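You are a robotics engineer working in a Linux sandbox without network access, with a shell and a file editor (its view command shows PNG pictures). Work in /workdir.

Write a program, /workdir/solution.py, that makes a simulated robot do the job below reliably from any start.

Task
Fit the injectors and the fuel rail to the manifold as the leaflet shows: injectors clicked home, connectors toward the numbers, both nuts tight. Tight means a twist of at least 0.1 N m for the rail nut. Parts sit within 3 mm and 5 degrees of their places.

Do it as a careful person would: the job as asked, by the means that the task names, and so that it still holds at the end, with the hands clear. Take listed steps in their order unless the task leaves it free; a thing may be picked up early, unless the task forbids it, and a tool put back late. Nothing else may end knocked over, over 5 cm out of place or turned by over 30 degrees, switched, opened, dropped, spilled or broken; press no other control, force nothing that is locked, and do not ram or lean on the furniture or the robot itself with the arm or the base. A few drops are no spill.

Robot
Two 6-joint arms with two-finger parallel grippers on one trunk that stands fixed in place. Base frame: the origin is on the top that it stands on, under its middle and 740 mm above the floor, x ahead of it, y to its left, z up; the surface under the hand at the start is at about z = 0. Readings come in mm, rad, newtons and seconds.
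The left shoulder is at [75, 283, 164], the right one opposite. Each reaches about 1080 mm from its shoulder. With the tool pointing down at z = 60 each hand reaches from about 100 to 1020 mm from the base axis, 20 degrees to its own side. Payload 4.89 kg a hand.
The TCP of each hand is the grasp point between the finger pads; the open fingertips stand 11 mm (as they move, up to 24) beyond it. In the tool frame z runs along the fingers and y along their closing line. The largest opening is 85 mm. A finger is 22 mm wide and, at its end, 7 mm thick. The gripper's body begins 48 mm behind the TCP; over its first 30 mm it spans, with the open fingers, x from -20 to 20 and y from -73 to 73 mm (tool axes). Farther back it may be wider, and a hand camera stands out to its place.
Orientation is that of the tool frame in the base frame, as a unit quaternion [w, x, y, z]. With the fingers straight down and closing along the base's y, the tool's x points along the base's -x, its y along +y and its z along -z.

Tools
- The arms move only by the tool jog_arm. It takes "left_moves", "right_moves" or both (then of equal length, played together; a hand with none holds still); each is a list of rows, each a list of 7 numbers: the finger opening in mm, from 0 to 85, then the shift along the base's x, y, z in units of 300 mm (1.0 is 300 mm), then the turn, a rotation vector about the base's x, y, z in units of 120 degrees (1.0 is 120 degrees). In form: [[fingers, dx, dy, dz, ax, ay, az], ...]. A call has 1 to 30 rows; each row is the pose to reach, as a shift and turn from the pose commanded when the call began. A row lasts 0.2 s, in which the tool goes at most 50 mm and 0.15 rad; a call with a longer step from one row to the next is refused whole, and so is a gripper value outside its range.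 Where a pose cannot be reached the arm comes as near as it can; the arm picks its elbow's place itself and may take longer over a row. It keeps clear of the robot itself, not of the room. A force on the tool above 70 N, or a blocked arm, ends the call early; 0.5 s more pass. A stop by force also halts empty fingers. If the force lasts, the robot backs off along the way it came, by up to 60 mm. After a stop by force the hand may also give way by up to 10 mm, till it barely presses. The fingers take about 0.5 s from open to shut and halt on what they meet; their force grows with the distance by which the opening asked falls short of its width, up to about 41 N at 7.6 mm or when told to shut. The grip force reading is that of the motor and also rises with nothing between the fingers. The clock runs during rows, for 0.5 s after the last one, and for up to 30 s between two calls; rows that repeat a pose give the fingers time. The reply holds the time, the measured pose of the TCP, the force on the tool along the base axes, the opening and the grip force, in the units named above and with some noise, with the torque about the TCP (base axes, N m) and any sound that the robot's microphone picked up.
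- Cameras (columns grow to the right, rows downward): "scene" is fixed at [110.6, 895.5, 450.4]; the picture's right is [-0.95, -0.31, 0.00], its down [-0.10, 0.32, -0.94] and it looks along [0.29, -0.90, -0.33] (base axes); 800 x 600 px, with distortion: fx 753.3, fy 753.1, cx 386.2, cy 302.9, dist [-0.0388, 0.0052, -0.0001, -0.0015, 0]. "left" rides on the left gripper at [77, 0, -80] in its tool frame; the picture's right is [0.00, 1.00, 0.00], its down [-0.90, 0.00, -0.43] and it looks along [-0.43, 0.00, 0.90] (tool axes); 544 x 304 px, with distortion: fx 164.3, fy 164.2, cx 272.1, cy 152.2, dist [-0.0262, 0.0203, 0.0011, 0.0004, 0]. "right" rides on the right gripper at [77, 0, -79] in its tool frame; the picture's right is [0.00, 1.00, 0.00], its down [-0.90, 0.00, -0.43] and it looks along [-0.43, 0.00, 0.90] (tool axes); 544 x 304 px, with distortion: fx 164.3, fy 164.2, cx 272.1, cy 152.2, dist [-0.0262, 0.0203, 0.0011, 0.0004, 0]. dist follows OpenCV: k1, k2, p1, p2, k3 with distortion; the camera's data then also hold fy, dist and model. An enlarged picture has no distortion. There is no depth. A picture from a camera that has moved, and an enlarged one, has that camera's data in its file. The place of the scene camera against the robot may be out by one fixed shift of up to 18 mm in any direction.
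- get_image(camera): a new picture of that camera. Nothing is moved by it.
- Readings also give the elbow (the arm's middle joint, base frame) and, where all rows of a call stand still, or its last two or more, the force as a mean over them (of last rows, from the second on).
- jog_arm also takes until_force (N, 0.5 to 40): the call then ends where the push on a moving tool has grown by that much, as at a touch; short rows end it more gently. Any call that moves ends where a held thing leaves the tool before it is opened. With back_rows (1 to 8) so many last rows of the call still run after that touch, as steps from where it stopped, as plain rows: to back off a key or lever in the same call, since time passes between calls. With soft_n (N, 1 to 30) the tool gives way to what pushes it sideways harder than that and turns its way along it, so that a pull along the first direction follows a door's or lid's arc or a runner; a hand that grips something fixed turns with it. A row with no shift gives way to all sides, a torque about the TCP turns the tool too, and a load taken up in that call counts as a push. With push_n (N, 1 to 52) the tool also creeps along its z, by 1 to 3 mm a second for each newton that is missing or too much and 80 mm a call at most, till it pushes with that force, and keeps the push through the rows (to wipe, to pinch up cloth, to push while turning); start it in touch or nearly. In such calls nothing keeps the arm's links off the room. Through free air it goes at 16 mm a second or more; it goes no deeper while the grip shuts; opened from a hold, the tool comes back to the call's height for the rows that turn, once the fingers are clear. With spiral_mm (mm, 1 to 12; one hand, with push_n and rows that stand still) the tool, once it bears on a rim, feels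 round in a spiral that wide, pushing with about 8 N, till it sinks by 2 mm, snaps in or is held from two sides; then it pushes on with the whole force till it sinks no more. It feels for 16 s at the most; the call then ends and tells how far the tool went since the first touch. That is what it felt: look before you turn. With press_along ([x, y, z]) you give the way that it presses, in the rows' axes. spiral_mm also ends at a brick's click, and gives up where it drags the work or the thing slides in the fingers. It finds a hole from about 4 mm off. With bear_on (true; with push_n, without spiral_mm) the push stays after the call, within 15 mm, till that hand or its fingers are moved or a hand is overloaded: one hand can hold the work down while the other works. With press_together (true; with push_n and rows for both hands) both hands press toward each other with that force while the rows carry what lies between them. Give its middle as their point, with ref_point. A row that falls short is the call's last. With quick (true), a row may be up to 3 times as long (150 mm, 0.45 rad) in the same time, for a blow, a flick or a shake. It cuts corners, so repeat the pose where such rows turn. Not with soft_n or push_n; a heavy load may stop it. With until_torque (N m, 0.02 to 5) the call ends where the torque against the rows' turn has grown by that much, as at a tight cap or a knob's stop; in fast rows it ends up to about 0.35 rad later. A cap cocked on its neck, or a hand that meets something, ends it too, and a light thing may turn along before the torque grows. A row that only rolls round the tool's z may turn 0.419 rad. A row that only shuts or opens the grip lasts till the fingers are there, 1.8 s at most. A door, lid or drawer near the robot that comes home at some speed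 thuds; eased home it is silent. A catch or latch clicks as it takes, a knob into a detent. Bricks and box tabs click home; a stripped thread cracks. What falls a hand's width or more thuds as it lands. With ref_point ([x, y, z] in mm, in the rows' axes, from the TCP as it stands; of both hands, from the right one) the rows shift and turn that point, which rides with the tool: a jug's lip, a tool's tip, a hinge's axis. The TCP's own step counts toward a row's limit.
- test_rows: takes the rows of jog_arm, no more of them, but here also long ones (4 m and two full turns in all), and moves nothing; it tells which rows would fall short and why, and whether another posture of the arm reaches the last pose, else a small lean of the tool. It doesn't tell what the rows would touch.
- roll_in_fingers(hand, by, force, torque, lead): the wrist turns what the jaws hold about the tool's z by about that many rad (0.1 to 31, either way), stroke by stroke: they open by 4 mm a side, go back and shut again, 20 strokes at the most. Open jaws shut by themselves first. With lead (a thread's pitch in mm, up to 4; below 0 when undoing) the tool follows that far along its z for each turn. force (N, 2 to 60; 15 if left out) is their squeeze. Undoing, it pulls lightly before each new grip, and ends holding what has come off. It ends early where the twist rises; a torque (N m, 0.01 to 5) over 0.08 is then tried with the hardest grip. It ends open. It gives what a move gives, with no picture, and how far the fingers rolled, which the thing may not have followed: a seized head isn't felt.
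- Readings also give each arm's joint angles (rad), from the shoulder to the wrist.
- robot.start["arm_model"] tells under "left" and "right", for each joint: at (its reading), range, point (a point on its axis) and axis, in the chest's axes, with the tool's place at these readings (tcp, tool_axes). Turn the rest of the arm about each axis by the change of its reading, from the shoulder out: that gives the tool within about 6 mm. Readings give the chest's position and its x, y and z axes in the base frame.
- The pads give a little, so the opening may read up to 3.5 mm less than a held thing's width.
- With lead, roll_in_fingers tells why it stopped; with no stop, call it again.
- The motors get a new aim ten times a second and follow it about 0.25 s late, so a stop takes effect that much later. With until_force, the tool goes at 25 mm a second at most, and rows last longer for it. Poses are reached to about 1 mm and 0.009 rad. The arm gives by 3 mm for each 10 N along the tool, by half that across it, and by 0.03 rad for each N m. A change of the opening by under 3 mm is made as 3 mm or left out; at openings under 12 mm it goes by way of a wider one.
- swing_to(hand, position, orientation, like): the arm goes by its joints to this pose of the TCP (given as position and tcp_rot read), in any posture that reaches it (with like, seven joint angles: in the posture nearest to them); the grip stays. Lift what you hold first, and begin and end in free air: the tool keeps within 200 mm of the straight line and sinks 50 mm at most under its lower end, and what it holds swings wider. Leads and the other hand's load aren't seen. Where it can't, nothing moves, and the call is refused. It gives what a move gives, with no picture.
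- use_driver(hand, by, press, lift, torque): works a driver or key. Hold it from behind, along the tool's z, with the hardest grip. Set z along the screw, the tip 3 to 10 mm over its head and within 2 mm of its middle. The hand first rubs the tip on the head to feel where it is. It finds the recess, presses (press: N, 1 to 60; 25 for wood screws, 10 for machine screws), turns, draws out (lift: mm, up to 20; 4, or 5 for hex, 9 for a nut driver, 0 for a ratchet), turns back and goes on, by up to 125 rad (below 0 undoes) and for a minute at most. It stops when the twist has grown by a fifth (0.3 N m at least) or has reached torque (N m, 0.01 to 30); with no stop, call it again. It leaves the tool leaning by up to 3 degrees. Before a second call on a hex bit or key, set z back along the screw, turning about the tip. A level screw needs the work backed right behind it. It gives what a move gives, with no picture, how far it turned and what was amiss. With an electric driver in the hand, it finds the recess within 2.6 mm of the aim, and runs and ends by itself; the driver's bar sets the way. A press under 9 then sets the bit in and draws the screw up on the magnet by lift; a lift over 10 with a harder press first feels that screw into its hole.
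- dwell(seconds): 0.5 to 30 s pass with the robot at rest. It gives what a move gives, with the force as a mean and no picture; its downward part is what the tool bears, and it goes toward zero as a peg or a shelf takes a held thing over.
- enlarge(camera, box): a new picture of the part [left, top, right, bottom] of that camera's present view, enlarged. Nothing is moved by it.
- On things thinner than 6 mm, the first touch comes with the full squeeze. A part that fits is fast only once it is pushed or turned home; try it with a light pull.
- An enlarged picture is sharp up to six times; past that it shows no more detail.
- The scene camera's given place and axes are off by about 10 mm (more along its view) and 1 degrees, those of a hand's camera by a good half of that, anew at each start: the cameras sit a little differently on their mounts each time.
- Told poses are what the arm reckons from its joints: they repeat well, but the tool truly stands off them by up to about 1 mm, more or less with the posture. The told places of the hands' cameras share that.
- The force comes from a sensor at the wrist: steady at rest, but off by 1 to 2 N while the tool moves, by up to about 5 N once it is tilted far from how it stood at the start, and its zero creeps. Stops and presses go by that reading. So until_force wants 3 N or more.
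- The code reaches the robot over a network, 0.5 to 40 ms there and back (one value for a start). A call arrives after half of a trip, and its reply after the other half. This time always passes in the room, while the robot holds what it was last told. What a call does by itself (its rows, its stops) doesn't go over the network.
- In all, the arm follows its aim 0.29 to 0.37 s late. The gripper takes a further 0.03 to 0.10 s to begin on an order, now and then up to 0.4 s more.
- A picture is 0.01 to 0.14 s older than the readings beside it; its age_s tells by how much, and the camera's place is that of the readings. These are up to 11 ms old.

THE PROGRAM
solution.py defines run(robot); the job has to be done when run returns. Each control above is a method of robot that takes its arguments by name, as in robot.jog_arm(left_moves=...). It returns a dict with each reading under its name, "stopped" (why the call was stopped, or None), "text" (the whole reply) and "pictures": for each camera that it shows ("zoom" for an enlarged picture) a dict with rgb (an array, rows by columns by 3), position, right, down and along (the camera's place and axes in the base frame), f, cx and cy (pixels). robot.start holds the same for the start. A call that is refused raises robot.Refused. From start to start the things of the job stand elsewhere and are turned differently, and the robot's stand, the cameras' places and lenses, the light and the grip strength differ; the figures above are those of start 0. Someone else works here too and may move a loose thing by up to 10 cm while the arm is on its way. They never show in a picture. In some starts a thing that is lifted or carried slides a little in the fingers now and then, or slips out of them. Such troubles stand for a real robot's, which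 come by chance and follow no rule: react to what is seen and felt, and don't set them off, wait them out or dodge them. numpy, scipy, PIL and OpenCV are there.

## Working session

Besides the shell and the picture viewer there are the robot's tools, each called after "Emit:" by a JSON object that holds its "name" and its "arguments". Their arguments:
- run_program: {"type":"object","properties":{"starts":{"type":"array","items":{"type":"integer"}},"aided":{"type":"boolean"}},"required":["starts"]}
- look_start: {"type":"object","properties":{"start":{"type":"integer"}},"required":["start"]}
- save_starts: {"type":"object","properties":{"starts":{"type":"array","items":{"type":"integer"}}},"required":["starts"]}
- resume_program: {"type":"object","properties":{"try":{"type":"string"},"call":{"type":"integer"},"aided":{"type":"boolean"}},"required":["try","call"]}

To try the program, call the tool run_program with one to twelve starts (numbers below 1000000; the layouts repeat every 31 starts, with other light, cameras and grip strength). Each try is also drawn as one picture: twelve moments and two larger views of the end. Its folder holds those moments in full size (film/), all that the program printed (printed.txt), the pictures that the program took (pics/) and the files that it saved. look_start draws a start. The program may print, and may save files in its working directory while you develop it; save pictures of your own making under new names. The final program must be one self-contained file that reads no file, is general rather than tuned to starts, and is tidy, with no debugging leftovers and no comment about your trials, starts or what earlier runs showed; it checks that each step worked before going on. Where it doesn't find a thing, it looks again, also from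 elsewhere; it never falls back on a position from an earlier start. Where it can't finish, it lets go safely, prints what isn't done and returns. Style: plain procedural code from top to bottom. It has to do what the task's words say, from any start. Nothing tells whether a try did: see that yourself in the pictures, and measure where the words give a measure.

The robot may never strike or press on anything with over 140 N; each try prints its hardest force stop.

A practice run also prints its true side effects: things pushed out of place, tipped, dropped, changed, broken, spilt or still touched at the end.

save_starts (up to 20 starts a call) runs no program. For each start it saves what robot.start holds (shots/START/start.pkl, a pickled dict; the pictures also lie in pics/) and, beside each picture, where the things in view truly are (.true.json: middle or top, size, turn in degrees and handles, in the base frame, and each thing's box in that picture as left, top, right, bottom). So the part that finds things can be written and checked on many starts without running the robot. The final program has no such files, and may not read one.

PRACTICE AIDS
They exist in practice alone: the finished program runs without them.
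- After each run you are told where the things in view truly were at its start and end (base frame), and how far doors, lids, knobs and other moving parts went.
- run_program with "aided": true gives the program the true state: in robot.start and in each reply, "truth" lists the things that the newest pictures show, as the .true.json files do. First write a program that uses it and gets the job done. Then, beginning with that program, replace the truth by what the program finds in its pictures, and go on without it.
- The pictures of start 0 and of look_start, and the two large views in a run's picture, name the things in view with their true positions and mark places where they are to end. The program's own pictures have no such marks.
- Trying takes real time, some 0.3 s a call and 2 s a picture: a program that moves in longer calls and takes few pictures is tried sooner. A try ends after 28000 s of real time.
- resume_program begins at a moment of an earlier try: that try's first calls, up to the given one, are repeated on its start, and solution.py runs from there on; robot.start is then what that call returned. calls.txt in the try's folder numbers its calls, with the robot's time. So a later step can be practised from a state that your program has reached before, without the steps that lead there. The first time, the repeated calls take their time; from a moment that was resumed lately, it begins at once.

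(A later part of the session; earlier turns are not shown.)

```bash
cd /workdir && cat src/30_arms.py
```

```text
# ---------------------------------------------------------------- the arms and what is around them

HANDS = ("left", "right")
OTHER = {"left": "right", "right": "left"}
# The left arm is the mirror image of the right one.
MIRROR = {"left": np.array([1.0, -1.0, 1.0]), "right": np.ones(3)}
SHOULDER = np.array([60.0, -420.0, 164.0])
UPPER_ARM, FOREARM, SIDESTEP, WRIST, HAND = 425.0, 392.0, 134.0, 100.0, 242.0
LOWEST = np.array([-2.9, -1.6, 0.2, -1.1, 0.25, -2.99])
HIGHEST = np.array([2.9, 1.9, 2.74, 4.7, 2.89, 2.99])
DOWNWARD = np.diag([-1.0, 1.0, -1.0])
DOWN = np.array([0.0, 0.0, -1.0])
UP = -DOWN
GIVE = 0.3      # how far the arm gives along the tool, for each newton

reading = {}    # the robot's newest readings
aims = {}       # the pose that each hand was last told
openings = {}   # the opening that each hand was last told
world = {}      # name: (shape, pose) of everything that stands or lies on the table
held = {}       # hand: (shape, pose in the tool frame)
leads = []      # poses near which things may no longer be as they were seen
sought = []     # the poses of the parts that a hand has gone for
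fumbles = []    # the hand and the tool pose of each grip that has failed


class Trouble(Exception):
    """A step did not work."""


class Dropped(Exception):
    """A part has left the fingers."""


class Bumped(Exception):
    """An arm has met something where the way should be clear."""


def tool_pose(hand):
    w, x, y, z = reading[hand + "_tcp_rot"]
    return pose(reading[hand + "_position"], Rotation.from_quat([x, y, z, w]).as_matrix())


def joints_of(hand):
    return np.delete(reading[hand + "_joint angles"], 2)


def width_of(hand):
    return int(np.clip(round(reading[hand + "_opening"]), 0, 85))


def forward(hand, joints):
    """For rows of joint angles: the tool poses, and the links as centres and radii of balls."""
    q = np.atleast_2d(joints).T
    ahead = np.stack([np.cos(q[0]), np.sin(q[0]), 0 * q[0]], 1)
    side = np.cross(UP, ahead)
    pitch = q[1] + q[2] - q[3]
    turn = Rotation.from_euler("ZYX", np.stack([q[0], pitch, np.pi / 2 - q[4]], 1))
    axes = (turn * Rotation.from_rotvec(np.outer(q[5], DOWN))).as_matrix() @ DOWNWARD
    link, tool_z = turn.apply([1, 0, 0]), axes[:, :, 2]
    hub = SHOULDER + 0 * ahead
    root = hub + 138 * side
    elbow = root + UPPER_ARM * (np.sin(q[1])[:, None] * ahead + np.outer(np.cos(q[1]), UP))
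    wrist1 = elbow - 131 * side + FOREARM * (np.sin(q[1] + q[2])[:, None] * ahead + np.outer(np.cos(q[1] + q[2]), UP))
    wrist2 = wrist1 + 127 * side
    wrist3 = wrist2 + WRIST * link
    limbs = [(hub - 160 * UP, hub - 160 * UP, 77, 1), (hub - 110 * UP, hub + 15 * UP, 62, 5),
             (hub, root + 20 * side, 62, 5), (root, elbow, 53, 13), (elbow + 20 * side, elbow - 125 * side, 61, 5),
             (elbow - 131 * side, wrist1, 43, 13), (wrist1 - 22 * side, wrist2, 44, 6),
             (wrist2 - 22 * link, wrist3, 44, 5), (wrist3 - 22 * tool_z, wrist3 + 50 * tool_z, 43, 3)]
    centres = np.concatenate([np.linspace(start, end, count, axis=1) for start, end, _, count in limbs], 1)
    tools = np.tile(np.eye(4), (len(ahead), 1, 1))
    tools[:, :3, :3] = axes * np.outer(MIRROR[hand], MIRROR[hand])
    tools[:, :3, 3] = (wrist3 + HAND * tool_z) * MIRROR[hand]
    return tools, centres * MIRROR[hand], np.repeat([limb[2] for limb in limbs], [limb[3] for limb in limbs])


# The balls of forward() by the part of the arm.
UPPER, LOWER, MOVING, WRISTS = slice(0, 24), slice(29, 42), slice(11, None), slice(42, None)
# The robot keeps farther off its joints' housings than their size would ask.
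HALO = np.repeat([12, 22, 20, 28, 8, 22, 20, 2, 12, 0], [1, 5, 5, 2, 9, 2, 5, 13, 6, 8])


def solve(hand, tools):
    """Joint angles for tool poses, in the arm's present kind of posture; a row of nan where there are none."""
    tools = np.reshape(tools, (-1, 4, 4))
    axes = tools[:, :3, :3] * np.outer(MIRROR[hand], MIRROR[hand])
    wrist = tools[:, :3, 3] * MIRROR[hand] - HAND * axes[:, :, 2] - SHOULDER
    with np.errstate(invalid="ignore"):
        reach = np.sqrt(wrist[:, 0] ** 2 + wrist[:, 1] ** 2 - SIDESTEP ** 2)
        swing = np.arctan2(wrist[:, 1], wrist[:, 0]) - np.arctan2(SIDESTEP, reach)
        rest = Rotation.from_rotvec(np.outer(np.nan_to_num(swing), DOWN)).as_matrix() @ axes @ DOWNWARD
        pitch = np.arctan2(rest[:, 0, 2], rest[:, 2, 2])
        ahead, up = reach - WRIST * np.cos(pitch), wrist[:, 2] + WRIST * np.sin(pitch)
        elbow = np.arccos((ahead ** 2 + up ** 2 - UPPER_ARM ** 2 - FOREARM ** 2) / (2 * UPPER_ARM * FOREARM))
        lean = np.arctan2(ahead, up) - np.arctan2(FOREARM * np.sin(elbow), UPPER_ARM + FOREARM * np.cos(elbow))
        joints = np.stack([swing, lean, elbow, lean + elbow - pitch, np.arccos(-rest[:, 1, 2].clip(-1, 1)),
                           -np.arctan2(rest[:, 1, 0], rest[:, 1, 1])], 1)
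        joints = (joints - LOWEST) % (2 * np.pi) + LOWEST
        joints[~(joints <= HIGHEST).all(1)] = np.nan
    return joints


def ball_gaps(points, radii, centres, sizes):
    """For each row of points, its least distance from a row of balls."""
    squares = (points ** 2).sum(-1)[:, :, None] + (centres ** 2).sum(-1)[:, None]
    squares = squares - 2 * points @ np.swapaxes(centres, 1, 2)
    return (np.sqrt(np.maximum(squares, 0)) - np.reshape(radii, (-1, 1)) - sizes).min((1, 2))


def height_of(centres):
    """For rows of an arm's balls, how far its joints' housings are over the table."""
    return centres[:, MOVING, 2].min(1) - 72


def clearance(hand, joints, opening, skip=(), other=None, loads=None):
    """For rows of joint angles, the least room between the arm with its load and everything else.

    other gives the joints and the opening of the other arm, loads what the hands hold; both as now if left out.
    """
    loads = held if loads is None else loads
    tools, centres, radii = forward(hand, joints)
    local = gripper_cloud(opening)
    margins = np.clip(-local[:, 2] / 20, 0, 5)
    if hand in loads:
        carried = place(loads[hand][1], cloud(loads[hand][0]))
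        local, margins = np.vstack([local, carried]), np.append(margins, np.zeros(len(carried)))
    tips = local @ np.swapaxes(tools[:, :3, :3], 1, 2) + tools[:, None, :3, 3]
    points = np.concatenate([centres[:, MOVING], tips], 1)
    sizes = np.append(radii[MOVING] + 4, margins)
    other_joints, other_opening = other or (joints_of(OTHER[hand]), width_of(OTHER[hand]))
    other_tools, other_centres, _ = forward(OTHER[hand], other_joints)
    things = [thing for name, thing in world.items() if name not in skip]
    things.append((gripper_shape(other_opening), other_tools[0]))
    if OTHER[hand] in loads:
        things.append((loads[OTHER[hand]][0], other_tools[0] @ loads[OTHER[hand]][1]))
    room = [(points[..., 2] - sizes).min(1), height_of(centres), (840 - abs(points[..., 1]) - sizes).min(1),
            (points[..., 0] + 450 - sizes).min(1)]
    room += [(distance_to(shape, frame, points, sizes + 20) - sizes).min(1) for shape, frame in things]
    radii = radii + HALO
    other_tips = place(other_tools[0], gripper_cloud(other_opening)[::3])[None]
    room += [ball_gaps(points, np.append(radii[MOVING], margins), other_centres, radii) - 8,
             ball_gaps(centres, radii, other_tips, 8),
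             ball_gaps(tips, margins, centres[:, UPPER], radii[UPPER]) - 5,
             ball_gaps(tips, margins, centres[:, LOWER], radii[LOWER]),
             ball_gaps(centres[:, WRISTS], radii[WRISTS], centres[:, :6], radii[:6]) - 5]
    return np.minimum(np.min(room, 0), 20.0)


def between(hand, start, end, step=18.0):
    """Joint angles from start to end, so that no part of the arm goes much over a step at a time."""
    rough = np.linspace(start, end, 6)
    tools, centres, _ = forward(hand, rough)
    spots = np.concatenate([centres, tools[:, None, :3, 3]], 1)
    spin = abs(end[5] - start[5]) * (170 if hand in held and held[hand][0] is RAIL else 100)
    length = np.linalg.norm(np.diff(spots, axis=0), axis=2).max(1).sum() + spin
    return np.linspace(start, end, int(length / step) + 2)


def route(hand, goal, opening, room):
    """A way through joint space with this room, from where the arm is, as a list of corners; None if there is none."""
    start = joints_of(hand)
    ends = np.array([start, goal])
    end_spots = forward(hand, ends)[0][:, :3, 3]
    end_room = clearance(hand, ends, opening)

    def is_clear(a, b):
        way = between(hand, a, b)
        for part in (way[2::5], np.delete(way, np.s_[2::5], 0)):
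            if len(part):
                away = np.linalg.norm(forward(hand, part)[0][:, None, :3, 3] - end_spots, axis=2)
                need = np.minimum((end_room - 1.5 + room * away / 100).min(1), room)
                if (clearance(hand, part, opening) < need).any():
                    return False
        return True

    if is_clear(start, goal):
        return [start, goal]
    chance = np.random.default_rng(0)
    trees = [[[start]], [[goal]]]
    for count in range(160):
        own, far = trees[count % 2], trees[1 - count % 2]
        if count < 8:
            branch = own[-1]
            corner = solve(hand, shifted(forward(hand, branch[-1])[0][0], UP * 70))[0]
        else:
            branch = own[chance.integers(len(own))]
            corner = branch[-1] + (far[0][0] - branch[-1]) * chance.uniform(0, 0.7, 6)
            corner = (corner + chance.normal(0, 0.1 + count / 400, 6)).clip(LOWEST, HIGHEST)
        if np.isnan(corner).any() or clearance(hand, corner, opening)[0] < room or not is_clear(branch[-1], corner):
            continue
        own.append(branch + [corner])
        for meeting in sorted(far, key=lambda way: np.linalg.norm(way[-1] - corner))[:3]:
            if is_clear(corner, meeting[-1]):
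                way = own[-1] + meeting[::-1]
                return way if count % 2 == 0 else way[::-1]
    return None


# ---------------------------------------------------------------- moving


def note(reply):
    reading.update({key: value for key, value in reply.items() if key != "pictures"})
    return reply


def jog(robot, hand, poses, opening=None, **options):
    """One call through these tool poses; the opening stays as it was told unless one is given."""
    if opening is not None:
        openings[hand] = opening
    rows = [[float(value) for value in (openings[hand], *(goal[:3, 3] - aims[hand][:3, 3]) / 300,
                                        *turn_between(aims[hand], goal) / np.radians(120))] for goal in poses]
    reply = note(robot.jog_arm(**{hand + "_moves": rows}, **options))
    reached = tool_pose(hand)
    far, turned = gap(reached, poses[-1])
    if "push_n" in options:
        aims[hand] = reached @ pose((0, 0, GIVE * options["push_n"] + 2))
    elif reply["stopped"] or far > 2 or turned > 0.025:
        aims[hand] = reached
    else:
        aims[hand] = blend(poses[-1], reached, 0.2)
    for holder in list(held):
        if reading[holder + "_opening"] < 5:
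            leads.append(tool_pose(holder) @ held.pop(holder)[1])
            raise Dropped(f"the part has slipped out of the {holder} hand")
    return reply


def blend(start, end, share):
    return pose(start[:3, 3] + share * (end[:3, 3] - start[:3, 3]),
                pose(turn=share * turn_between(start, end))[:3, :3] @ start[:3, :3])


def line(start, end, step=20.0):
    far, turned = gap(start, end)
    count = int(max(far / step, turned / 0.1)) + 1
    return [blend(start, end, (k + 1) / count) for k in range(count)]


def follow(robot, hand, poses, opening=None, **options):
    """Goes through poses in as many calls as they need; raises Trouble where the hand doesn't get there."""
    while poses:
        count = 1
        while count < min(len(poses), 30) and gap(aims[hand], poses[count])[1] < 2.5:
            count += 1
        reply = jog(robot, hand, poses[:count], opening, **options)
        if not reply["stopped"] and 2 < gap(tool_pose(hand), poses[count - 1])[0] < 20:
            reply = jog(robot, hand, line(aims[hand], poses[count - 1]), opening, **options)
        if reply["stopped"] and not options:
            leads.append(tool_pose(hand))
            raise Bumped(f"the {hand} arm has met something")
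        far, turned = gap(tool_pose(hand), poses[count - 1])
        if reply["stopped"] or far > 5 or turned > 0.05:
            raise Trouble(f"the {hand} hand stopped short: {reply['stopped']}")
        poses = poses[count:]


def straight(robot, hand, goal, opening=None, step=20.0, **options):
    follow(robot, hand, line(aims[hand], goal, step), opening, **options)


def travel(robot, hand, goal, opening=None):
    """Takes the hand to a pose by a clear way."""
    joints = solve(hand, goal)[0]
    width = width_of(hand) if opening is None else max(int(opening), width_of(hand))
    corners = None if np.isnan(joints).any() else route(hand, joints, width, 15) or route(hand, joints, width, 8)
    if corners is None:
        raise Trouble(f"no clear way for the {hand} arm")
    way = np.concatenate([between(hand, a, b, 6.0) for a, b in zip(corners, corners[1:])])
    tools = forward(hand, way)[0]
    tools[0], tools[-1] = aims[hand], goal
    poses, last = [], 0
    for k in range(1, len(way)):
        far, turned = gap(tools[last], tools[k])
        if k - 1 > last and (far > 46 or turned > 0.14 or abs(way[k] - way[last]).max() > 0.2):
            last = k - 1
            poses.append(tools[last])
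    follow(robot, hand, poses + [goal, goal], opening)


def set_fingers(robot, hand, opening, rows=2):
    aim = aims[hand]
    jog(robot, hand, [aim] * rows, opening)
    aims[hand] = aim


def parked(swing):
    """A compact posture above the table's side."""
    return np.array([swing, -0.35, 1.5, 1.15, np.pi / 2, 0.0])


def withdraw(robot, hand):
    """Takes a hand to its own side of the table's middle."""
    yaws = np.arange(8) * np.pi / 4
    tools = np.array([level(240, -160 * MIRROR[hand][1], yaw, 240) @ pose(turn=DOWNWARD) for yaw in yaws])
    costs = np.nan_to_num(np.linalg.norm(solve(hand, tools) - joints_of(hand), axis=1), nan=99)
    travel(robot, hand, tools[costs.argmin()])


def park(robot, hand, swing=-0.7):
    """Takes an arm out of the way, after the other one where that bars it."""
    joints = parked(swing)
    if abs(joints_of(hand) - joints).max() > 0.05:
        try:
            travel(robot, hand, forward(hand, joints)[0][0])
        except Trouble:
            withdraw(robot, OTHER[hand])
            travel(robot, hand, forward(hand, joints)[0][0])
```

```bash
cd /workdir && cat src/50_picking.py
```

```text
# ---------------------------------------------------------------- picking up

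# The tool in the injector's frame when it holds the body from the inlet's end.
END_GRIP = pose((0, 0, 23.5), np.diag([1.0, -1.0, -1.0]))
RAIL_FITTINGS = cloud(RAIL[1:], 4.0)
SWINGS = (-0.7, -1.5, 0.1, -2.2)


def backed(tool, by):
    return tool @ pose((0, 0, -by))


def grips_at(frame, spot, cost, closings, leans, width, play, depths):
    """Grips from above on a point of a part: cost, tool pose, opening and the width to be held.

    The fingers open by one of the plays more than the width, and their tips go past the point by one of the
    depths; the first of each is the best.
    """
    grips = []
    for closing, (roll, tilt) in itertools.product(closings, leans):
        across = frame[:3, :3] @ closing
        along = unit(DOWN - across * (DOWN @ across))
        tool = pose(place(frame, spot), np.stack([np.cross(across, along), across, along], 1))
        tool = tool @ pose(turn=(roll, 0, 0)) @ pose(turn=(0, tilt, 0))
        for (rank, more), depth in itertools.product(enumerate(play), depths):
            grip = backed(tool, fingertip(width) - depth)
            if place(grip, gripper_cloud(width + more))[:, 2].min() > 1.2:
                extra = rank + 4 * abs(roll) + 3 * abs(tilt) + (depths[0] - depth) ** 2 / 10
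                grips.append((cost + extra, grip, width + more, width))
    return grips


def rail_grips(frame, leans, wide):
    """The rail is held by its bar; by a cup when it has to be turned over, and by a tab for want of room."""
    sides = [side for side in np.vstack([np.eye(3)[::2], -np.eye(3)[::2]]) if abs(frame[2, :3] @ side) < 0.8]
    along, upside_down = np.eye(3)[1], frame[2, 2] < -0.7
    grips = [grip for y in (0, -12, 12) + wide * (-38, 38, -62, 62, -76, 76, -90, 90, -114, 114, -135, 135) for grip in
             grips_at(frame, (0, y, 24), abs(y) / 8 + 12 * upside_down, sides, leans, 18, (22, 10, 5), (13, 8, 4, 1))]
    for y in BORES * bool(upside_down):
        grips += grips_at(frame, (0, y, 7), abs(y) / 12, [along], leans, 23, (14, 8), (6.5, 4, 1))
    for x, y in STUDS * wide:
        grips += grips_at(frame, (x, y, 32), 14, [along, -along], leans, 24, (14, 8), (10, 5, 0))
    return grips


def nut_grips(frame, leans, wide):
    """A nut is held by two flats, or else by what can be reached; for want of room, from any side."""
    flats, up = [level(0, 0, np.pi / 6 + k * np.pi / 3)[:3, 0] for k in range(6)], frame[2, :3]
    grips = []
    for closing, offset in itertools.product(np.array(ring(np.pi / 2, 24)) @ frame[:3, :3], wide * (0, -5, 5)):
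        spot = (0, 0, 7) + offset * np.cross(closing, up)
        grips += grips_at(frame, spot, 9 + abs(offset) / 3, [closing], leans, 16, (14, 9), (4, 2))
    if up[2] > 0.7:
        return grips + grips_at(frame, (0, 0, 8), 0, flats, leans, 13, (15, 8), (4, 2, 0, -2))
    if up[2] < -0.7:
        return grips + grips_at(frame, (0, 0, 0), 0, flats, leans, 18, (12, 6), (7, 4, 2))
    # On its side it is taken so that the camera will be uppermost when it is stood up.
    return grips + [grip for cost, closing in ((0, np.cross(UP, up)), (6, np.cross(up, UP)))
                    for grip in grips_at(frame, (0, 0, 14), cost, [unit(closing)], leans, 15, (15, 8), (5, 3.5, 2))]


def injector_grips(frame, leans, wide):
    """An injector is best held by its sleeve, which leaves the body free for the other hand; at worst by its ends."""
    across = unit(np.cross(UP, frame[2, :3]))
    grips = [(-2, frame @ END_GRIP, 32, 20)] if frame[2, 2] > 0.5 else []
    for offset in (0, -6, 6) if wide and abs(frame[2, 2]) < 0.5 else ():
        grips += grips_at(frame, across * offset, 12 + abs(offset) / 3, (UP, DOWN), leans, 75, (10,), (6, 3, 0))
    leans = [(roll, tilt) for roll in (0, -0.18, 0.18, -0.35, 0.35) + wide * (-0.55, 0.55) for _, tilt in leans]
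    for z, cost, width in ((-17, 0, 19), (-23, 1, 19), (-33, 6, 13), (32, 3, 13), (38, 5, 13)):
        for grip in grips_at(frame, (0, 0, z), cost, (across, -across), leans, width, (13, 6), (7.5, 5.5, 3.5, 2)):
            if place(inverse(grip[1]) @ frame, (0, 0, np.clip(z, -31, 30)))[2] < fingertip(width) - 1.5:
                grips.append(grip)
    return grips


def grips_for(shape, frame, wide):
    """The grips on a part; wide adds those that lean far or are far off its middle."""
    leans = [(0, tilt) for tilt in (0, -0.25, 0.25, -0.5, 0.5) + wide * (-0.8, 0.8, -1.1, 1.1)]
    return (rail_grips if shape is RAIL else nut_grips if shape is NUT else injector_grips)(frame, leans, wide)


def choose_grip(name, hands=HANDS, swings=SWINGS, wide=False):
    """The best grip on a part that has room: its cost, its hand, how the other arm is parked, and the grip; or None."""
    options, (shape, frame) = [], world[name]
    near = [thing for thing in world.values() if distance_to(*thing, frame[None, :3, 3], 150)[0] < 150]
    grips = grips_for(shape, frame, wide)
    for hand in hands:
        ways = solve(hand, [backed(grip[1], by) for grip in grips for by in (0, 4, 12, 25, 50)]).reshape(-1, 5, 6)
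        extras = np.zeros(len(grips))
        if shape is RAIL and frame[2, 2] > 0.85:
            extras = 20 * np.isnan(solve(hand, [rail_seat(hand) @ inverse(frame) @ grip[1] for grip in grips])).any(1)
        for grip, way, extra in zip(grips, ways, extras):
            if not np.isnan(way).any():
                cost = (grip[0] + extra + 0.3 * abs(way[0, 5]) + 0.15 * abs(way[0, 5] - joints_of(hand)[5])
                        + abs(grip[1][1, 3] - SHOULDER[1] * MIRROR[hand][1]) / 1000)
                cost += sum(3 + 3 * (gap(tool, grip[1])[1] < 0.4) for side, tool in fumbles
                            if side == hand and gap(tool, grip[1])[0] < 50)
                options.append((cost, hand, way, grip))
    best = None
    for cost, hand, way, grip in sorted(options, key=lambda option: option[0]):
        if best and cost >= best[0]:
            break
        fingers, shut = (place(grip[1], gripper_cloud(opening)) for opening in grip[2:])
        if any(distance_to(*thing, fingers, 5).min() < 0.7 for thing in near):
            continue
        if shape is RAIL and distance_to(gripper_shape(grip[3]), grip[1], place(frame, RAIL_FITTINGS), 5).min() < -0.5:
            continue
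        if shape is INJECTOR and grip[0] >= 0:
            cost += 6 * (distance_to(gripper_shape(32), frame @ END_GRIP, shut, 5).min() < 3)
        for swing in swings:
            room = clearance(hand, way, grip[2], other=None if swing is None else (parked(swing), 60))
            if room.min() > 0.7 and room[-1] > 6:
                cost += max(0, 4.5 - room[1:].min())
                if not best or cost < best[0]:
                    best = (cost, hand, swing, grip)
                break
    return best if wide or (best and best[0] < 9) else choose_grip(name, hands, swings, True)


def close_on(robot, hand, width):
    """Shuts the fingers; tells whether they hold something of about this width."""
    set_fingers(robot, hand, 0, 3)
    return width - 4.5 < reading[hand + "_opening"] < width + 3.5


def seen_near(shape, frame, view):
    """The pose of the part that lies about there in a view; None if there is none."""
    if shape is RAIL:
        seen = [found for found in [spot_rail([view], [frame])] if found is not None]
    elif shape is NUT:
        seen = [best_fit(NUT, spun(spot), [view], ON_TABLE)[0] for spot in spot_nuts(view)]
    else:
        seen = spot_injectors(view)
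    away = [np.linalg.norm((middle_of(found) - middle_of(frame))[:2]) for found in seen]
    return seen[np.argmin(away)] if seen and min(away) < (70 if shape is RAIL else 30) else None


def freedom(shape, frame):
    """How far a part's pose may be off: one that stands flat on the table can only slide and turn."""
    return ON_TABLE if shape is not INJECTOR and abs(frame[2, 3]) < 0.01 and frame[2, 2] > 0.9999 else FREE / 3


def tried(frame):
    """How often a hand has gone for a part at this place."""
    return sum(gap(frame, earlier)[0] < 30 for earlier in sought)


def inspect(robot, name):
    """Measures a loose part from two sides; gives the views. A part that isn't there any more is forgotten."""
    shape, frame = world[name]
    choice = choose_grip(name)
    hand, swing = choice[1:3] if choice else ("right" if frame[1, 3] > 0 else "left", -1.5)
    park(robot, OTHER[hand], swing)
    distance = 320 if shape is RAIL else 200
    first = slant(2.4 * len(sought), 0.35) if tried(frame) > 1 else DOWN
    directions = [first] + ring(0.25) + ring(0.5) + ring(0.8)
    views = [look(robot, hand, enclosure(shape, frame), distance, directions, 25, [name])]
    found = seen_near(shape, frame, views[0])
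    if found is None:
        del world[name]
        leads.append(frame)
        raise Trouble(f"the {name} isn't where it was")
    world[name] = (shape, found)
    first = unit(found[:3, 3] - camera_of(views[0])[:3, 3])
    directions = [direction for direction in ring(0.55, 12) + ring(0.3) + ring(0.8) if direction @ first < 0.92]
    views.append(look(robot, hand, enclosure(shape, found), distance, directions, 22, [name], prefer=0))
    best = best_fit(shape, spun(found, ALL_ROUND if shape is INJECTOR else (0,)), views, freedom(shape, found))
    if best[1] < (0.85 if shape is NUT else 0.7 if shape is RAIL else 0.62):
        other = best_fit(shape, any_poses(shape, views, best[0]), views, FREE / 3)
        log('any pose', six(other[0]), round(best[1], 2), round(other[1], 2), truly(shape, other[0]))
        if merit(shape, views, *other) > merit(shape, views, *best) + 0.05:
            best = other
    world[name] = (shape, confirm(shape, best[0], views))
    return views


def confirm(shape, frame, views):
    """The part's pose from all these views, if the newest shows it where the others did."""
    found, share = best_fit(shape, [frame], views, freedom(shape, frame))
    newest = fit(shape, found, views[-1:], FREE / 100, [max(2, round(0.6 * pixels_per_mm(views[-1], found[:3, 3])))])[1]
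    log('confirm', six(found), round(share, 2), round(newest, 2), six(inverse(frame) @ found), truly(shape, found))
    if min(share, newest) < 0.4:
        raise Trouble("the part has moved")
    return found


def openness(start, way):
    """How freely a part can go from a point in a direction."""
    room = np.min([distance_to(*thing, np.linspace(start, start + 100 * way, 21)) for thing in world.values()], 0)
    return (room.clip(max=25) * (np.minimum.accumulate(room) > min(room[0], 4) - 1)).sum()


def pushers(shape, frame, way):
    """Tool poses with room for shut fingers whose tips' edge is behind a nut, or an injector's body or connector."""
    spots, tools = [middle_of(frame) - 11 * way + rise * UP for rise in (-2, 3)], []
    if shape is INJECTOR:
        hindmost = min(place(frame, [(0, 0, -22.5), (0, 0, 21)]), key=way.dot)
        spots = [hindmost + 6 * UP, place(frame, (20, 0, 6)) - 12 * way]
    swerves, tilts = (0, -0.35, 0.35, -0.7, 0.7), (0.2, 0, 0.4, -0.2, 0.6, -0.4, 0.8, 1.0)
    for swerve, spot, tilt, aside, quarter in itertools.product(swerves, spots, tilts, (0, -5, 5, -10, 10), range(4)):
        edge = pose(spot, UP * (np.arctan2(way[1], way[0]) + swerve)) @ pose(turn=(0, tilt, 0))
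        tool = edge @ level(-7 if quarter % 2 else -11, aside, quarter * np.pi / 2) @ pose(UP * fingertip(0), DOWNWARD)
        if all(distance_to(*thing, place(tool, gripper_cloud(0)), 2).min() > 1 for thing in world.values()):
            tools.append(tool)
    return tools


def sweep_out(robot, name):
    """Pushes a nut or an injector toward the open; it has to be looked for again."""
    shape, frame = world.pop(name)
    leads.append(frame)
    way = max(ring(np.pi / 2, 24), key=lambda way: openness(middle_of(frame), way))
    for length, tool, hand in itertools.product((50, 30, 15), pushers(shape, frame, way), HANDS):
        stroke = [shifted(tool, by) for by in np.linspace(0 * way, length * way, 6)]
        joints = solve(hand, stroke + [backed(end, by) for by in (15, 35, 60) for end in stroke[::5]])
        if not np.isnan(joints).any() and all(clearance(hand, rows, 0, other=(parked(-1.5), 60)).min() > 1
                                              for rows in (joints[-1], joints)):
            log('sweep', hand, length, way, six(tool))
            park(robot, OTHER[hand], -1.5)
            set_fingers(robot, hand, 0)
            travel(robot, hand, backed(tool, 60))
            jog(robot, hand, line(aims[hand], backed(tool, -3), 3), until_force=4)
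            jog(robot, hand, line(aims[hand], shifted(aims[hand], length * way), 2), until_force=8)
            return straight(robot, hand, backed(tool_pose(hand), 60))


def pick_up(robot, name):
    """Picks up a loose part; gives the hand that holds it."""
    views, shape = inspect(robot, name), world[name][0]
    choice = choose_grip(name)
    if choice is None:
        if shape is not RAIL:
            sweep_out(robot, name)
        raise Trouble(f"there is no room to grip the {name}")
    _, hand, swing, (_, tool, opening, _) = choice
    try:
        park(robot, OTHER[hand], swing)
        travel(robot, hand, backed(tool, 50), max(opening, 50))
        views.append(snap(robot, hand, enclosure(*world[name], 8), [name]))
        world[name] = (shape, confirm(*world[name], views))
        choice = choose_grip(name, [hand], [None])
        if choice is None:
            raise Trouble(f"there is no room to grip the {name}")
        _, tool, opening, width = choice[3]
        log('grip', hand, swing, round(choice[0], 1), six(inverse(world[name][1]) @ tool), opening)
        travel(robot, hand, backed(tool, 50), opening)
        straight(robot, hand, tool, step=5, until_force=8)
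        if not close_on(robot, hand, width):
            raise Trouble(f"the {name} isn't gripped")
    except Trouble:
        fumbles.append((hand, tool))
        raise
    held[hand] = (shape, inverse(tool) @ world.pop(name)[1])
    straight(robot, hand, backed(tool, 50), step=10)
    return hand


def load_of(hand):
    return tool_pose(hand) @ held[hand][1]


def carry_to(robot, hand, goal, **options):
    """Takes the held part straight to a pose."""
    straight(robot, hand, goal @ inverse(held[hand][1]), **options)


def feel_to(robot, hand, goal, force):
    """Takes the held part slowly toward a pose until it touches."""
    return jog(robot, hand, line(aims[hand], goal @ inverse(held[hand][1]), 3)[:30], until_force=force)


def let_go(robot, hand, name, rise=50):
    """Opens the fingers and draws back; the part is entered under this name."""
    world[name] = (held[hand][0], load_of(hand))
    del held[hand]
    set_fingers(robot, hand, np.clip(width_of(hand) + 16, 32, 85))
    straight(robot, hand, backed(tool_pose(hand), rise), step=30)


def awry(shape, frame):
    """How far a part is from the way up in which it is best picked."""
    if shape is RAIL:
        # It has to be rolled over its back, as its tabs bar the other way.
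        return abs((np.arctan2(frame[2, 0], frame[2, 2]) + np.pi / 2) % (2 * np.pi) - np.pi / 2) + abs(frame[2, 1])
    return abs(frame[2, 2]) if shape is INJECTOR else -frame[2, 2]


def put_down(robot, hand):
    """Lays the held part on a free place of the table, leaning the hand so that it is best to pick again."""
    shape, in_hand = held[hand]
    leans = itertools.product(np.linspace(-1.1, 1.1, 45) if shape is RAIL else (0,), np.linspace(-0.7, 1.2, 77))
    frames = [pose(turn=(roll, 0, 0)) @ pose(turn=(0, tilt, 0)) @ pose(turn=DOWNWARD) @ in_hand for roll, tilt in leans]
    frame = pose(turn=min(frames, key=lambda frame: awry(shape, frame))[:3, :3])
    points = np.vstack([place(frame, cloud(shape)), place(frame @ inverse(in_hand), gripper_cloud(width_of(hand)))])
    frame[2, 3] = -points[:, 2].min()
    goals = np.array([level(x, y, yaw) @ frame for x, y, yaw in
                      itertools.product(range(150, 600, 40), range(-460, 461, 40), np.arange(8) * np.pi / 4)])
    tools = goals @ inverse(in_hand)
    joints = np.stack([solve(hand, shifted(tools, UP * 40)), solve(hand, backed(tools, 50)), solve(hand, tools)], 1)
    costs = np.linalg.norm(joints - joints_of(hand), axis=2).mean(1) + abs(goals[:, 1, 3]) / 500
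    body = place(inverse(frame), points[points[:, 2] < points[:, 2].min() + 40][::5])
    for k in np.argsort(costs)[:np.isfinite(costs).sum()]:
        if (all(distance_to(*thing, place(goals[k], body)).min() > 40 for thing in world.values())
                and height_of(forward(hand, joints[k, 2])[1])[0] > 15
                and (clearance(hand, joints[k, :2], width_of(hand) + 16) > (17, 8)).all()):
            travel(robot, hand, shifted(tools[k], UP * 40))
            feel_to(robot, hand, shifted(goals[k], DOWN * 6), 5)
            return let_go(robot, hand, loose_name(shape))
    raise Trouble("there is no free place on the table")


def fetch(robot, kind, tries):
    """Gives a hand that holds a part of this kind. The more tries have failed, the wider it looks."""
    if held:
        return next(iter(held))
    if leads and kind == "rail":
        # A rail that falls may push the leaflet aside.
        find_leaflet(robot)
    while leads:
        look_around(robot, leads.pop())
    if tries % 4 == 3 or not loose(kind):
        for name in loose(kind):
            del world[name]
        survey(robot, slant(2.4 * tries, 0.4) if tries > 1 else DOWN, SWINGS[tries % 2])
    if not loose(kind):
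        raise Trouble(f"no {kind} is found")
    name = min(loose(kind), key=lambda name: (tried(world[name][1]), gap(world[name][1], world["manifold"][1])[0]))
    sought.append(world[name][1])
    return pick_up(robot, name)


def fetch_upright(robot, kind, tries):
    """Gives a hand that holds a nut or the rail from its top, near its middle."""
    hand = fetch(robot, kind, tries)
    grip = inverse(held[hand][1])
    if grip[2, 2] > -0.85 or abs(grip[1, 3]) > 30:
        put_down(robot, hand)
        raise Trouble(f"the {kind} had to be laid down to be gripped anew")
    return hand
```

```bash
cd /workdir && cat src/55_injectors.py src/70_run.py; cat dev/build.sh; ls dev
```

```text
# ---------------------------------------------------------------- the injectors


def meeting_poses(giver):
    """Tool poses of the giver and the taker at which both have room to pass the held injector on, or None."""
    taker, side, width = OTHER[giver], -MIRROR[giver][1], width_of(giver)
    spots = itertools.product((230, 330), (0, -80, 80), (200, 290))
    choices = itertools.product(spots, (0, -0.5, 0.5), (0.8, 0.5, 1.1), ALL_ROUND)
    frames = np.array([pose(spot) @ leaning(slant(side * np.pi / 2 + toward, angle)) @ level(0, 0, spin)
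                       for spot, toward, angle, spin in choices])
    gives, takes = frames @ inverse(held[giver][1]), frames @ END_GRIP
    give_joints, leave_joints = solve(giver, gives), solve(giver, backed(gives, 70))
    take_joints, wait_joints = solve(taker, takes), solve(taker, backed(takes, 70))
    costs = (np.linalg.norm(give_joints - joints_of(giver), axis=1) + np.linalg.norm(take_joints - parked(0.2), axis=1)
             + frames[:, 2, 3] / 200 + 0 * (wait_joints + leave_joints).sum(1))
    for joints in (give_joints, take_joints):
        costs += 4 * np.clip(0.35 - np.minimum(joints - LOWEST, HIGHEST - joints), 0, 1).sum(1)
    for k in np.argsort(costs)[:min(150, np.isfinite(costs).sum())]:
        if (clearance(taker, take_joints[k], 32, other=(give_joints[k], width), loads={})[0] > 0
                and clearance(giver, give_joints[k], width, other=(wait_joints[k], 60))[0] > 15
                and clearance(giver, leave_joints[k], 30, other=(take_joints[k], 20), loads={})[0] > 10
                and clearance(taker, wait_joints[k], 60, other=(give_joints[k], width))[0] > 15):
            return gives[k], takes[k]
    return None


def hand_over(robot, giver):
    """Passes the injector to the other hand, which takes it from the inlet's end."""
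    taker, places = OTHER[giver], meeting_poses(giver)
    if places is None:
        put_down(robot, giver)
        raise Trouble("the injector can't be passed on as it is held")
    give, take = places
    travel(robot, giver, give)
    travel(robot, taker, backed(take, 70), 60)
    frame = measure(robot, giver)
    take = frame @ END_GRIP
    log('room', clearance(taker, solve(taker, take), 32, loads={}))
    if not clearance(taker, np.nan_to_num(solve(taker, take)), 32, loads={})[0] > -4:
        raise Trouble("the injector has shifted in the hand")
    straight(robot, taker, backed(take, 45), 32)
    straight(robot, taker, take, step=5, until_force=8)
    if not close_on(robot, taker, 20):
        raise Trouble("the other hand doesn't get hold of the injector")
    log('both', reading[taker + '_ft_force'], reading[giver + '_ft_force'], reading[taker + '_opening'], reading[giver + '_opening'])
    del held[giver]
    held[taker] = (INJECTOR, inverse(tool_pose(taker)) @ frame)
    set_fingers(robot, giver, 30)
    straight(robot, giver, backed(aims[giver], 70), step=12)
    return taker


def by_its_end(hand):
    far, turned = gap(inverse(held[hand][1]), END_GRIP)
    return far < 8 and turned < 0.4


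def press_on_top(robot, hand, frame):
    """Presses an injector that stands in its bore with shut fingers; tells whether it clicked."""
    top = frame @ END_GRIP @ pose((0, 0, END_GRIP[2, 3] - 37.5 - fingertip(0)))
    straight(robot, hand, backed(top, 12), 0)
    set_fingers(robot, hand, 0)
    jog(robot, hand, line(aims[hand], backed(top, -6), 3), until_force=6)
    home = any(push(robot, hand, force) for force in (35, 44, 52))
    straight(robot, hand, backed(top, 25))
    return home


def fit_injector(robot, tries):
    """Fits an injector to the free bore that is nearest to the hand's own side."""
    hand = fetch(robot, "injector", tries)
    if not by_its_end(hand):
        hand = hand_over(robot, hand)
    free = [number for number in range(4) if f"injector {number + 1}" not in world]
    number = min(free, key=lambda number: MIRROR[hand][1] * injector_seat(hand, number)[1, 3])
    seat, name = injector_seat(hand, number), loose_name(INJECTOR)
    offer(robot, hand, seat, 45)
    home = lower(robot, hand, seat, 26, 4)
    if not home and abs(heading(inverse(seat) @ measure(robot, hand))) > 0.055:
        raise Trouble("the injector has turned in the hand")
    for force in (18, 28, 38):
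        if not home and load_of(hand)[2, 3] > seat[2, 3] - 3:
            home = push(robot, hand, force, soft_n=3)
    log('pressed', home, six(inverse(seat) @ load_of(hand)))
    let_go(robot, hand, name)
    if not (home or press_on_top(robot, hand, seat)):
        raise Trouble("the injector doesn't click")
    check_seated(robot, name, seat)
    world[f"injector {number + 1}"] = (INJECTOR, seat)


# ---------------------------------------------------------------- the job


def prepare(robot, tries):
    """Finds the manifold, the leaflet and the parts."""
    find_manifold(robot)
    find_leaflet(robot, roughly=True)
    for hand in reversed(HANDS):
        park(robot, OTHER[hand])
        calibrate(robot, hand)
    find_leaflet(robot)
    survey(robot)
    log('survey', *(f"\n   {name} {six(frame)} {truly(shape, frame)}" for name, (shape, frame) in world.items()))


def make_room(robot, tries):
    """Moves away the parts that would be hard to grip once others are fitted."""
    injectors = {f"injector {k + 1}": (INJECTOR, injector_seat("left", k)) for k in range(4)}
    for kind, fitted in (("injector", injectors), ("nut", dict(injectors, rail=(RAIL, rail_seat("left"))))):
        for name in loose(kind):
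            if gap(world[name][1], world["manifold"][1])[0] < 300:
                now = choose_grip(name)
                world.update(fitted)
                later = choose_grip(name)
                for other in fitted:
                    del world[other]
                if now and (not later or later[0] > now[0] + 3):
                    put_down(robot, pick_up(robot, name))


def recover(robot, keep):
    """Brings both hands into free air. A part that is held is laid down, unless it is to be kept."""
    for hand in sorted(HANDS, key=lambda hand: hand in held):
        if hand not in held and openings[hand] < 20:
            set_fingers(robot, hand, np.clip(width_of(hand) + 12, 26, 85))
        away = shifted(tool_pose(hand), UP * 45) if hand in held else backed(tool_pose(hand), 60)
        joints = np.vstack([joints_of(hand), solve(hand, away)])
        if not np.isnan(joints).any() and np.diff(clearance(hand, joints, width_of(hand)))[0] > 3:
            jog(robot, hand, line(aims[hand], away, 8), until_force=25)
    if not keep:
        for hand in list(held):
            put_down(robot, hand)


def look_over(robot, tries):
    """Looks at the whole work from in front."""
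    hand = HANDS[tries % 2]
    park(robot, OTHER[hand])
    directions = [slant(toward, angle) for angle in (0.6, 0.35) for toward in (0, -0.6, 0.6, -1.2, 1.2)]
    move_to_see(robot, hand, enclosure(*world["rail"]), 360, directions, ["rail"])
    for name in [name for name in world if name.startswith(("injector", "rail", "nut"))]:
        shape, seat = world[name]
        view = snap(robot, hand, enclosure(shape, seat, 6), [name])
        frame, share = best_fit(shape, spun(seat, (0, np.pi) if shape is RAIL else (0,)), [view], FREE / 30)
        log('last', name, six(inverse(seat) @ frame), round(share, 2), truly(shape, frame))
        if share < 0.35 or gap(frame, seat)[1] > 0.09:
            raise Trouble(f"the {name} isn't seen in its place")


def finish(robot, tries):
    """Leaves both hands empty and high above the table."""
    for hand in list(held):
        put_down(robot, hand)
    for hand in HANDS:
        if tool_pose(hand)[2, 3] < 250:
            park(robot, hand)


def attempt(robot, what, step, *arguments):
    """Tries a step until it works, or an arm has met something too often; tells whether it worked."""
    bumps = []
    for tries in range(20):
        try:
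            if tries:
                recover(robot, keep=tries % 3 != 0 and not bumps[-1])
                if bumps[-1]:
                    find_leaflet(robot)
            step(robot, tries, *arguments)
            checkpoint()
            return True
        except (Trouble, Dropped, Bumped, robot.Refused, ValueError) as trouble:
            print(f"{what}: {trouble}")
            log('TROUBLE', what, trouble)
            checkpoint()
            bumps.append(isinstance(trouble, Bumped))
        if sum(bumps) == 3:
            break
    return False


def run(robot):
    """Does the steps in the leaflet's order, and stops at one that can't be done."""
    robot = begin(robot)
    steps = [("finding the parts", prepare), ("making room", make_room)]
    steps += [(f"the {rank} injector", fit_injector) for rank in ("first", "second", "third", "fourth")]
    steps += [("the rail", fit_rail), ("the first nut", fit_nut, 0), ("the second nut", fit_nut, 1),
              ("trying the first nut again", fit_nut, 0), ("the last look", look_over)]
    steps = remaining(steps)
    while steps and attempt(robot, *steps[0]):
        steps.pop(0)
    attempt(robot, "clearing the hands", finish)
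    print("Not done: " + ", ".join(step[0] for step in steps) if steps else "Done.")
#!/bin/bash
# build.sh [extra files appended after the debug section]
cd /workdir; cat src/[0-9]*.py dev/debug.py "$@" > solution.py; python3 -c "import solution" && wc -l solution.py
XL0.npy
XR0.npy
__pycache__
_r.py
_r2.py
build.sh
cal0.py
cols.pkl
debug.py
dims.py
ed.py
few.py
final.sh
gaps.pkl
inject.py
inject2.py
lastpics.py
lg.sh
lib.py
lint.py
meas.py
meas2.py
meas3.py
mont.py
mshow.py
names.py
odd.sh
off.py
probe1.py
r.sh
raw.py
rr.sh
sheet.py
show.py
solution_053.py
src_039
src_045
src_052
t1.py
t10.py
t11.py
t12.py
t13.py
t14.py
t15.py
t16.py
t17.py
t18.py
t19.py
t2.py
t20.py
t21.py
t22.py
t23.py
t24.py
t25.py
t26.py
t27.py
t28.py
t29.py
t3.py
t30.py
t31.py
t32.py
t33.py
t34.py
t35.py
t36.py
t37.py
t38.py
t39.py
t4.py
t40.py
t41.py
t5.py
t6.py
t7.py
t8.py
t9.py
tidy.py
vis.py
vm.py
vn.py
x1.py
x2.py
x3.py
x4.py
x5.py
x6.py
x7.py
x8.py
```

```bash
cd /workdir && cat dev/debug.py | head -150; cat > solution.py <<'EOF'
import numpy as np
def run(robot):
    for k, v in robot.start.items():
        if k not in ("pictures", "arm_model", "truth"):
            print(k, v)
    robot.get_image(camera="scene")
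    robot.get_image(camera="right")
    robot.get_image(camera="left")
EOF
```

```text
# ======== development only
import pickle as _pk, time as _tm, traceback as _tb
np.set_printoptions(suppress=True, linewidth=200, precision=2)
_D = {'n': 0, 't0': _tm.time(), 'calls': 0, 'truth': None}
def six(T): return np.r_[T[:3,3].round(2),np.degrees(Rotation.from_matrix(T[:3,:3]).as_rotvec()).round(2)]
def log(*a):
    with open('log.txt', 'a') as f: print(f"[c{_D['calls']} t{reading.get('t',0):.0f} r{_tm.time()-_D['t0']:.0f}]", *a, file=f)
_NAMES = {id(v): k for k, v in list(globals().items()) if isinstance(v, list) and k.isupper()}
def _pack(things): return {k: (_NAMES.get(id(s), s), T) for k, (s, T) in things.items()}
def _unpack(things): return {k: (globals()[s] if isinstance(s, str) else s, T) for k, (s, T) in things.items()}
_make_view = make_view
def make_view(picture, hand, cover):
    v = _make_view(picture, hand, cover); v['picture'] = picture; _D['n'] += 1; v['n'] = _D['n']
    _pk.dump(dict(picture=picture, hand=hand, reading=dict(reading), mounts=dict(mounts), world=_pack(world), held=_pack(held), truth=_D['truth'], call=_D['calls'],
                  who=[f.name for f in _tb.extract_stack()[-6:-1]]), open(f"v{_D['n']:03d}.pkl", 'wb'))
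    return v
_fit = fit
def fit(shape, frame, views, *a, **k):
    T, s = _fit(shape, frame, views, *a, **k)
    rec = (_NAMES.get(id(shape), '?'), [v.get('n') for v in views], frame, T, s, dict(mounts), _tb.extract_stack()[-2].name)
    _pk.dump(rec, open('fits.pkl', 'ab'))
    return T, s
class _Spy:
    def __init__(self, robot): self._r = robot; self.start = robot.start; self.Refused = robot.Refused; _D['truth'] = robot.start.get('truth')
    def __getattr__(self, name):
        def call(**k):
            try: r = getattr(self._r, name)(**k)
            except self.Refused as e: log('REFUSED', name, e); raise
            _D['calls'] += 1
            if r.get('truth'): _D['truth'] = r['truth']
            opts = {a: b for a, b in k.items() if not a.endswith('_moves') and a not in ('box', 'camera')}
            extra = [l for l in r['text'].split('\n') if not l.startswith(('t:', 'left_', 'right_', 'chest', 'head pan')) and 'joints allow' not in l and 'of its own' not in l]
            if name != 'enlarge' and (opts or extra or r['stopped']):
                h = k.get('hand') or ('left' if 'left_moves' in k else 'right')
                log('  ', name, h, opts, '|', (r['stopped'] or '')[:75], '|', [e[:260] for e in extra if e != r['stopped']], r.get(h+'_position'), 'F', r.get(h+'_ft_force'), 'M', r.get(h+'_moment'), 'op', r.get(h+'_opening'), r.get(h+'_grip_force'))
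            return r
        return call
_jog = jog
def jog(robot, hand, poses, *a, **k):
    r = _jog(robot, hand, poses, *a, **k); far, turned = gap(tool_pose(hand), poses[-1])
    if far > 1.5 or turned > 0.02: log('   off', hand, six(inverse(poses[-1]) @ tool_pose(hand)), 'F', reading[hand + '_ft_force'])
    return r
def tr(kind, zmin=30): return [(t['centre'], t['yaw'], t['tilt']) for t in (_D['truth'] or []) if kind in t['name'] and 'leaflet' not in t['name'] and t['centre'][2] > zmin]
def checkpoint():
    _pk.dump(dict(mounts=dict(mounts), lenses={h: {k: v for k, v in l.items() if k not in ('maps', 'picture')} for h, l in lenses.items()}, world=_pack(world), held=_pack(held), aims=dict(aims), openings=dict(openings), calls=_D['calls'], extra={k: globals()[k] for k in ('manifolds',)}, leads=list(leads), step=_D.get('step')), open(f"state{_D['calls']:04d}.pkl", 'wb'))
def restore(robot, path):
    s = _pk.load(open('/workdir/runs/' + path, 'rb')); note(robot.start)
    mounts.update(s['mounts']); lenses.update(s['lenses']); world.update(_unpack(s['world'])); held.update(_unpack(s['held'])); aims.update(s['aims']); openings.update(s['openings']); _D['calls'] = s['calls']
    for k, v in s.get('extra', {}).items(): globals()[k].update(v)
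    leads.extend(s.get('leads', [])); [next(serials) for _ in range(100 + s['calls'])]

_CENTRE = {'INJECTOR': ('injector', (7, 0, 0)), 'RAIL': ('fuel rail', (19, -10.5, 17)), 'NUT': ('nut', (0, 0, 7))}
def truly(shape, frame):
    kind = _NAMES.get(id(shape))
    if kind not in _CENTRE or not _D['truth']: return ''
    word, c = _CENTRE[kind]; c = place(frame, c)
    ts = [t for t in _D['truth'] if word in t['name'] and 'leaflet' not in t['name']]
    if not ts: return 'T none'
    t = min(ts, key=lambda t: np.linalg.norm(c - t['centre']))
    return f"T-me {(np.array(t['centre']) - c).round(1)} yaw {t['yaw']} tilt {t['tilt']}/{np.degrees(np.arccos(frame[2, 2].clip(-1, 1))):.0f}"
RESUME = None   # (checkpoint, name of first step)
def begin(robot):
    global RESUME
    robot = _Spy(robot)
    if isinstance(RESUME, list):
        def off(r):
            s = _pk.load(open('/workdir/runs/' + r[0], 'rb'))
            return sum(np.linalg.norm(s['aims'][h][:3, 3] - robot.start[h + '_position']) for h in HANDS)
        RESUME = min(RESUME, key=off)
    if RESUME: restore(robot, RESUME[0])
    else: wake(robot)
    return robot
def remaining(steps):
    if not RESUME: return steps
    names = [s[0] for s in steps]
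    return steps[names.index(RESUME[1]):names.index(RESUME[2]) + 1 if len(RESUME) > 2 else None]
_attempt = attempt
def attempt(robot, what, step, *arguments):
    if RESUME and RESUME[1] == what and not _D.get('resumed'):
        _D['resumed'] = True; first = step; step = lambda robot, tries, *a: (recover(robot, True), first(robot, tries + 1, *a))
    return _attempt(robot, what, step, *arguments)
```

Emit:
{"name": "resume_program", "arguments": {"try": "054_start310024", "call": 232}}

```text
start 310024: the program ran to its end; ended at 571 s after 3 calls; force stops 0; side effects: fr injector3 is still touched; picture: runs/056_start310024/film.png
truly, at the start (base frame, mm): fuel rail middle [449.0, -326.0, 17.0], turned -109.0 degrees; orange injector middle [176.0, 135.0, 10.0], turned 161.0 degrees; orange injector middle [379.0, 145.0, 9.0], turned -5.0 degrees; orange injector middle [80.0, 165.0, 9.0], turned 70.0 degrees; rail nut middle [405.0, -137.0, 7.0], turned -27.0 degrees; rail nut middle [17.0, -102.0, 7.0], turned 45.0 degrees; fuel rail leaflet middle [520.0, 150.0, 133.0], turned -95.0 degrees
truly, at the end (base frame, mm): fuel rail middle [449.0, -326.0, 17.0], turned -109.0 degrees; orange injector middle [228.0, 194.0, 72.0], turned -90.0 degrees; orange injector middle [228.0, 118.0, 72.0], turned -90.0 degrees; orange injector middle [586.0, -157.0, 70.0], turned -127.0 degrees; orange injector middle [228.0, 42.0, 72.0], turned -90.0 degrees; rail nut middle [405.0, -137.0, 7.0], turned -27.0 degrees; rail nut middle [17.0, -102.0, 7.0], turned 45.0 degrees; fuel rail leaflet middle [570.0, 138.0, 133.0], turned -107.0 degrees
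stopped None
text t: 571.3
left_position: [357.0, 255.6, 481.1]
left_tcp_rot: [0.0, 0.05, 0.999, 0.0]
left_ft_force: [-1.1, 0.3, 0.7]
left_moment: [-0.01, -0.16, -0.03]
left_opening: 60.0
left_grip_force: 0.0
left_joint angles: [0.099, -0.351, 0.0, 1.501, 1.15, 1.571, 0.0]
left_elbow: [-86.1, 428.0, 563.1]
right_position: [591.3, -157.7, 118.4]
right_tcp_rot: [-0.268, 0.652, 0.656, 0.271]
right_ft_force: [-0.9, 1.4, 0.5]
right_moment: [-0.17, -0.18, -0.1]
right_opening: 13.6
right_grip_force: 42.8
right_joint angles: [-0.08, 0.328, 0.0, 1.998, 2.248, 0.792, 1.454]
right_elbow: [196.9, -424.0, 566.1]
right joints allow a turn about the tool's z of: [1.571, -4.363]
chest position: [-0.0, 0.1, 164.1]
chest axes: [[1.0, 0.0, 0.0], [0.0, 1.0, 0.0], [0.0, 0.0, 1.0]]
t 571.3
left_position [357.0, 255.6, 481.1]
left_tcp_rot [0.0, 0.05, 0.999, 0.0]
left_ft_force [-1.1, 0.3, 0.7]
left_moment [-0.01, -0.16, -0.03]
left_opening 60.0
left_grip_force 0.0
left_joint angles [0.099, -0.351, 0.0, 1.501, 1.15, 1.571, 0.0]
left_elbow [-86.1, 428.0, 563.1]
right_position [591.3, -157.7, 118.4]
right_tcp_rot [-0.268, 0.652, 0.656, 0.271]
right_ft_force [-0.9, 1.4, 0.5]
right_moment [-0.17, -0.18, -0.1]
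right_opening 13.6
right_grip_force 42.8
right_joint angles [-0.08, 0.328, 0.0, 1.998, 2.248, 0.792, 1.454]
right_elbow [196.9, -424.0, 566.1]
right joints allow a turn about the tool's z of [1.571, -4.363]
chest position [-0.0, 0.1, 164.1]
chest axes [[1.0, 0.0, 0.0], [0.0, 1.0, 0.0], [0.0, 0.0, 1.0]]
```

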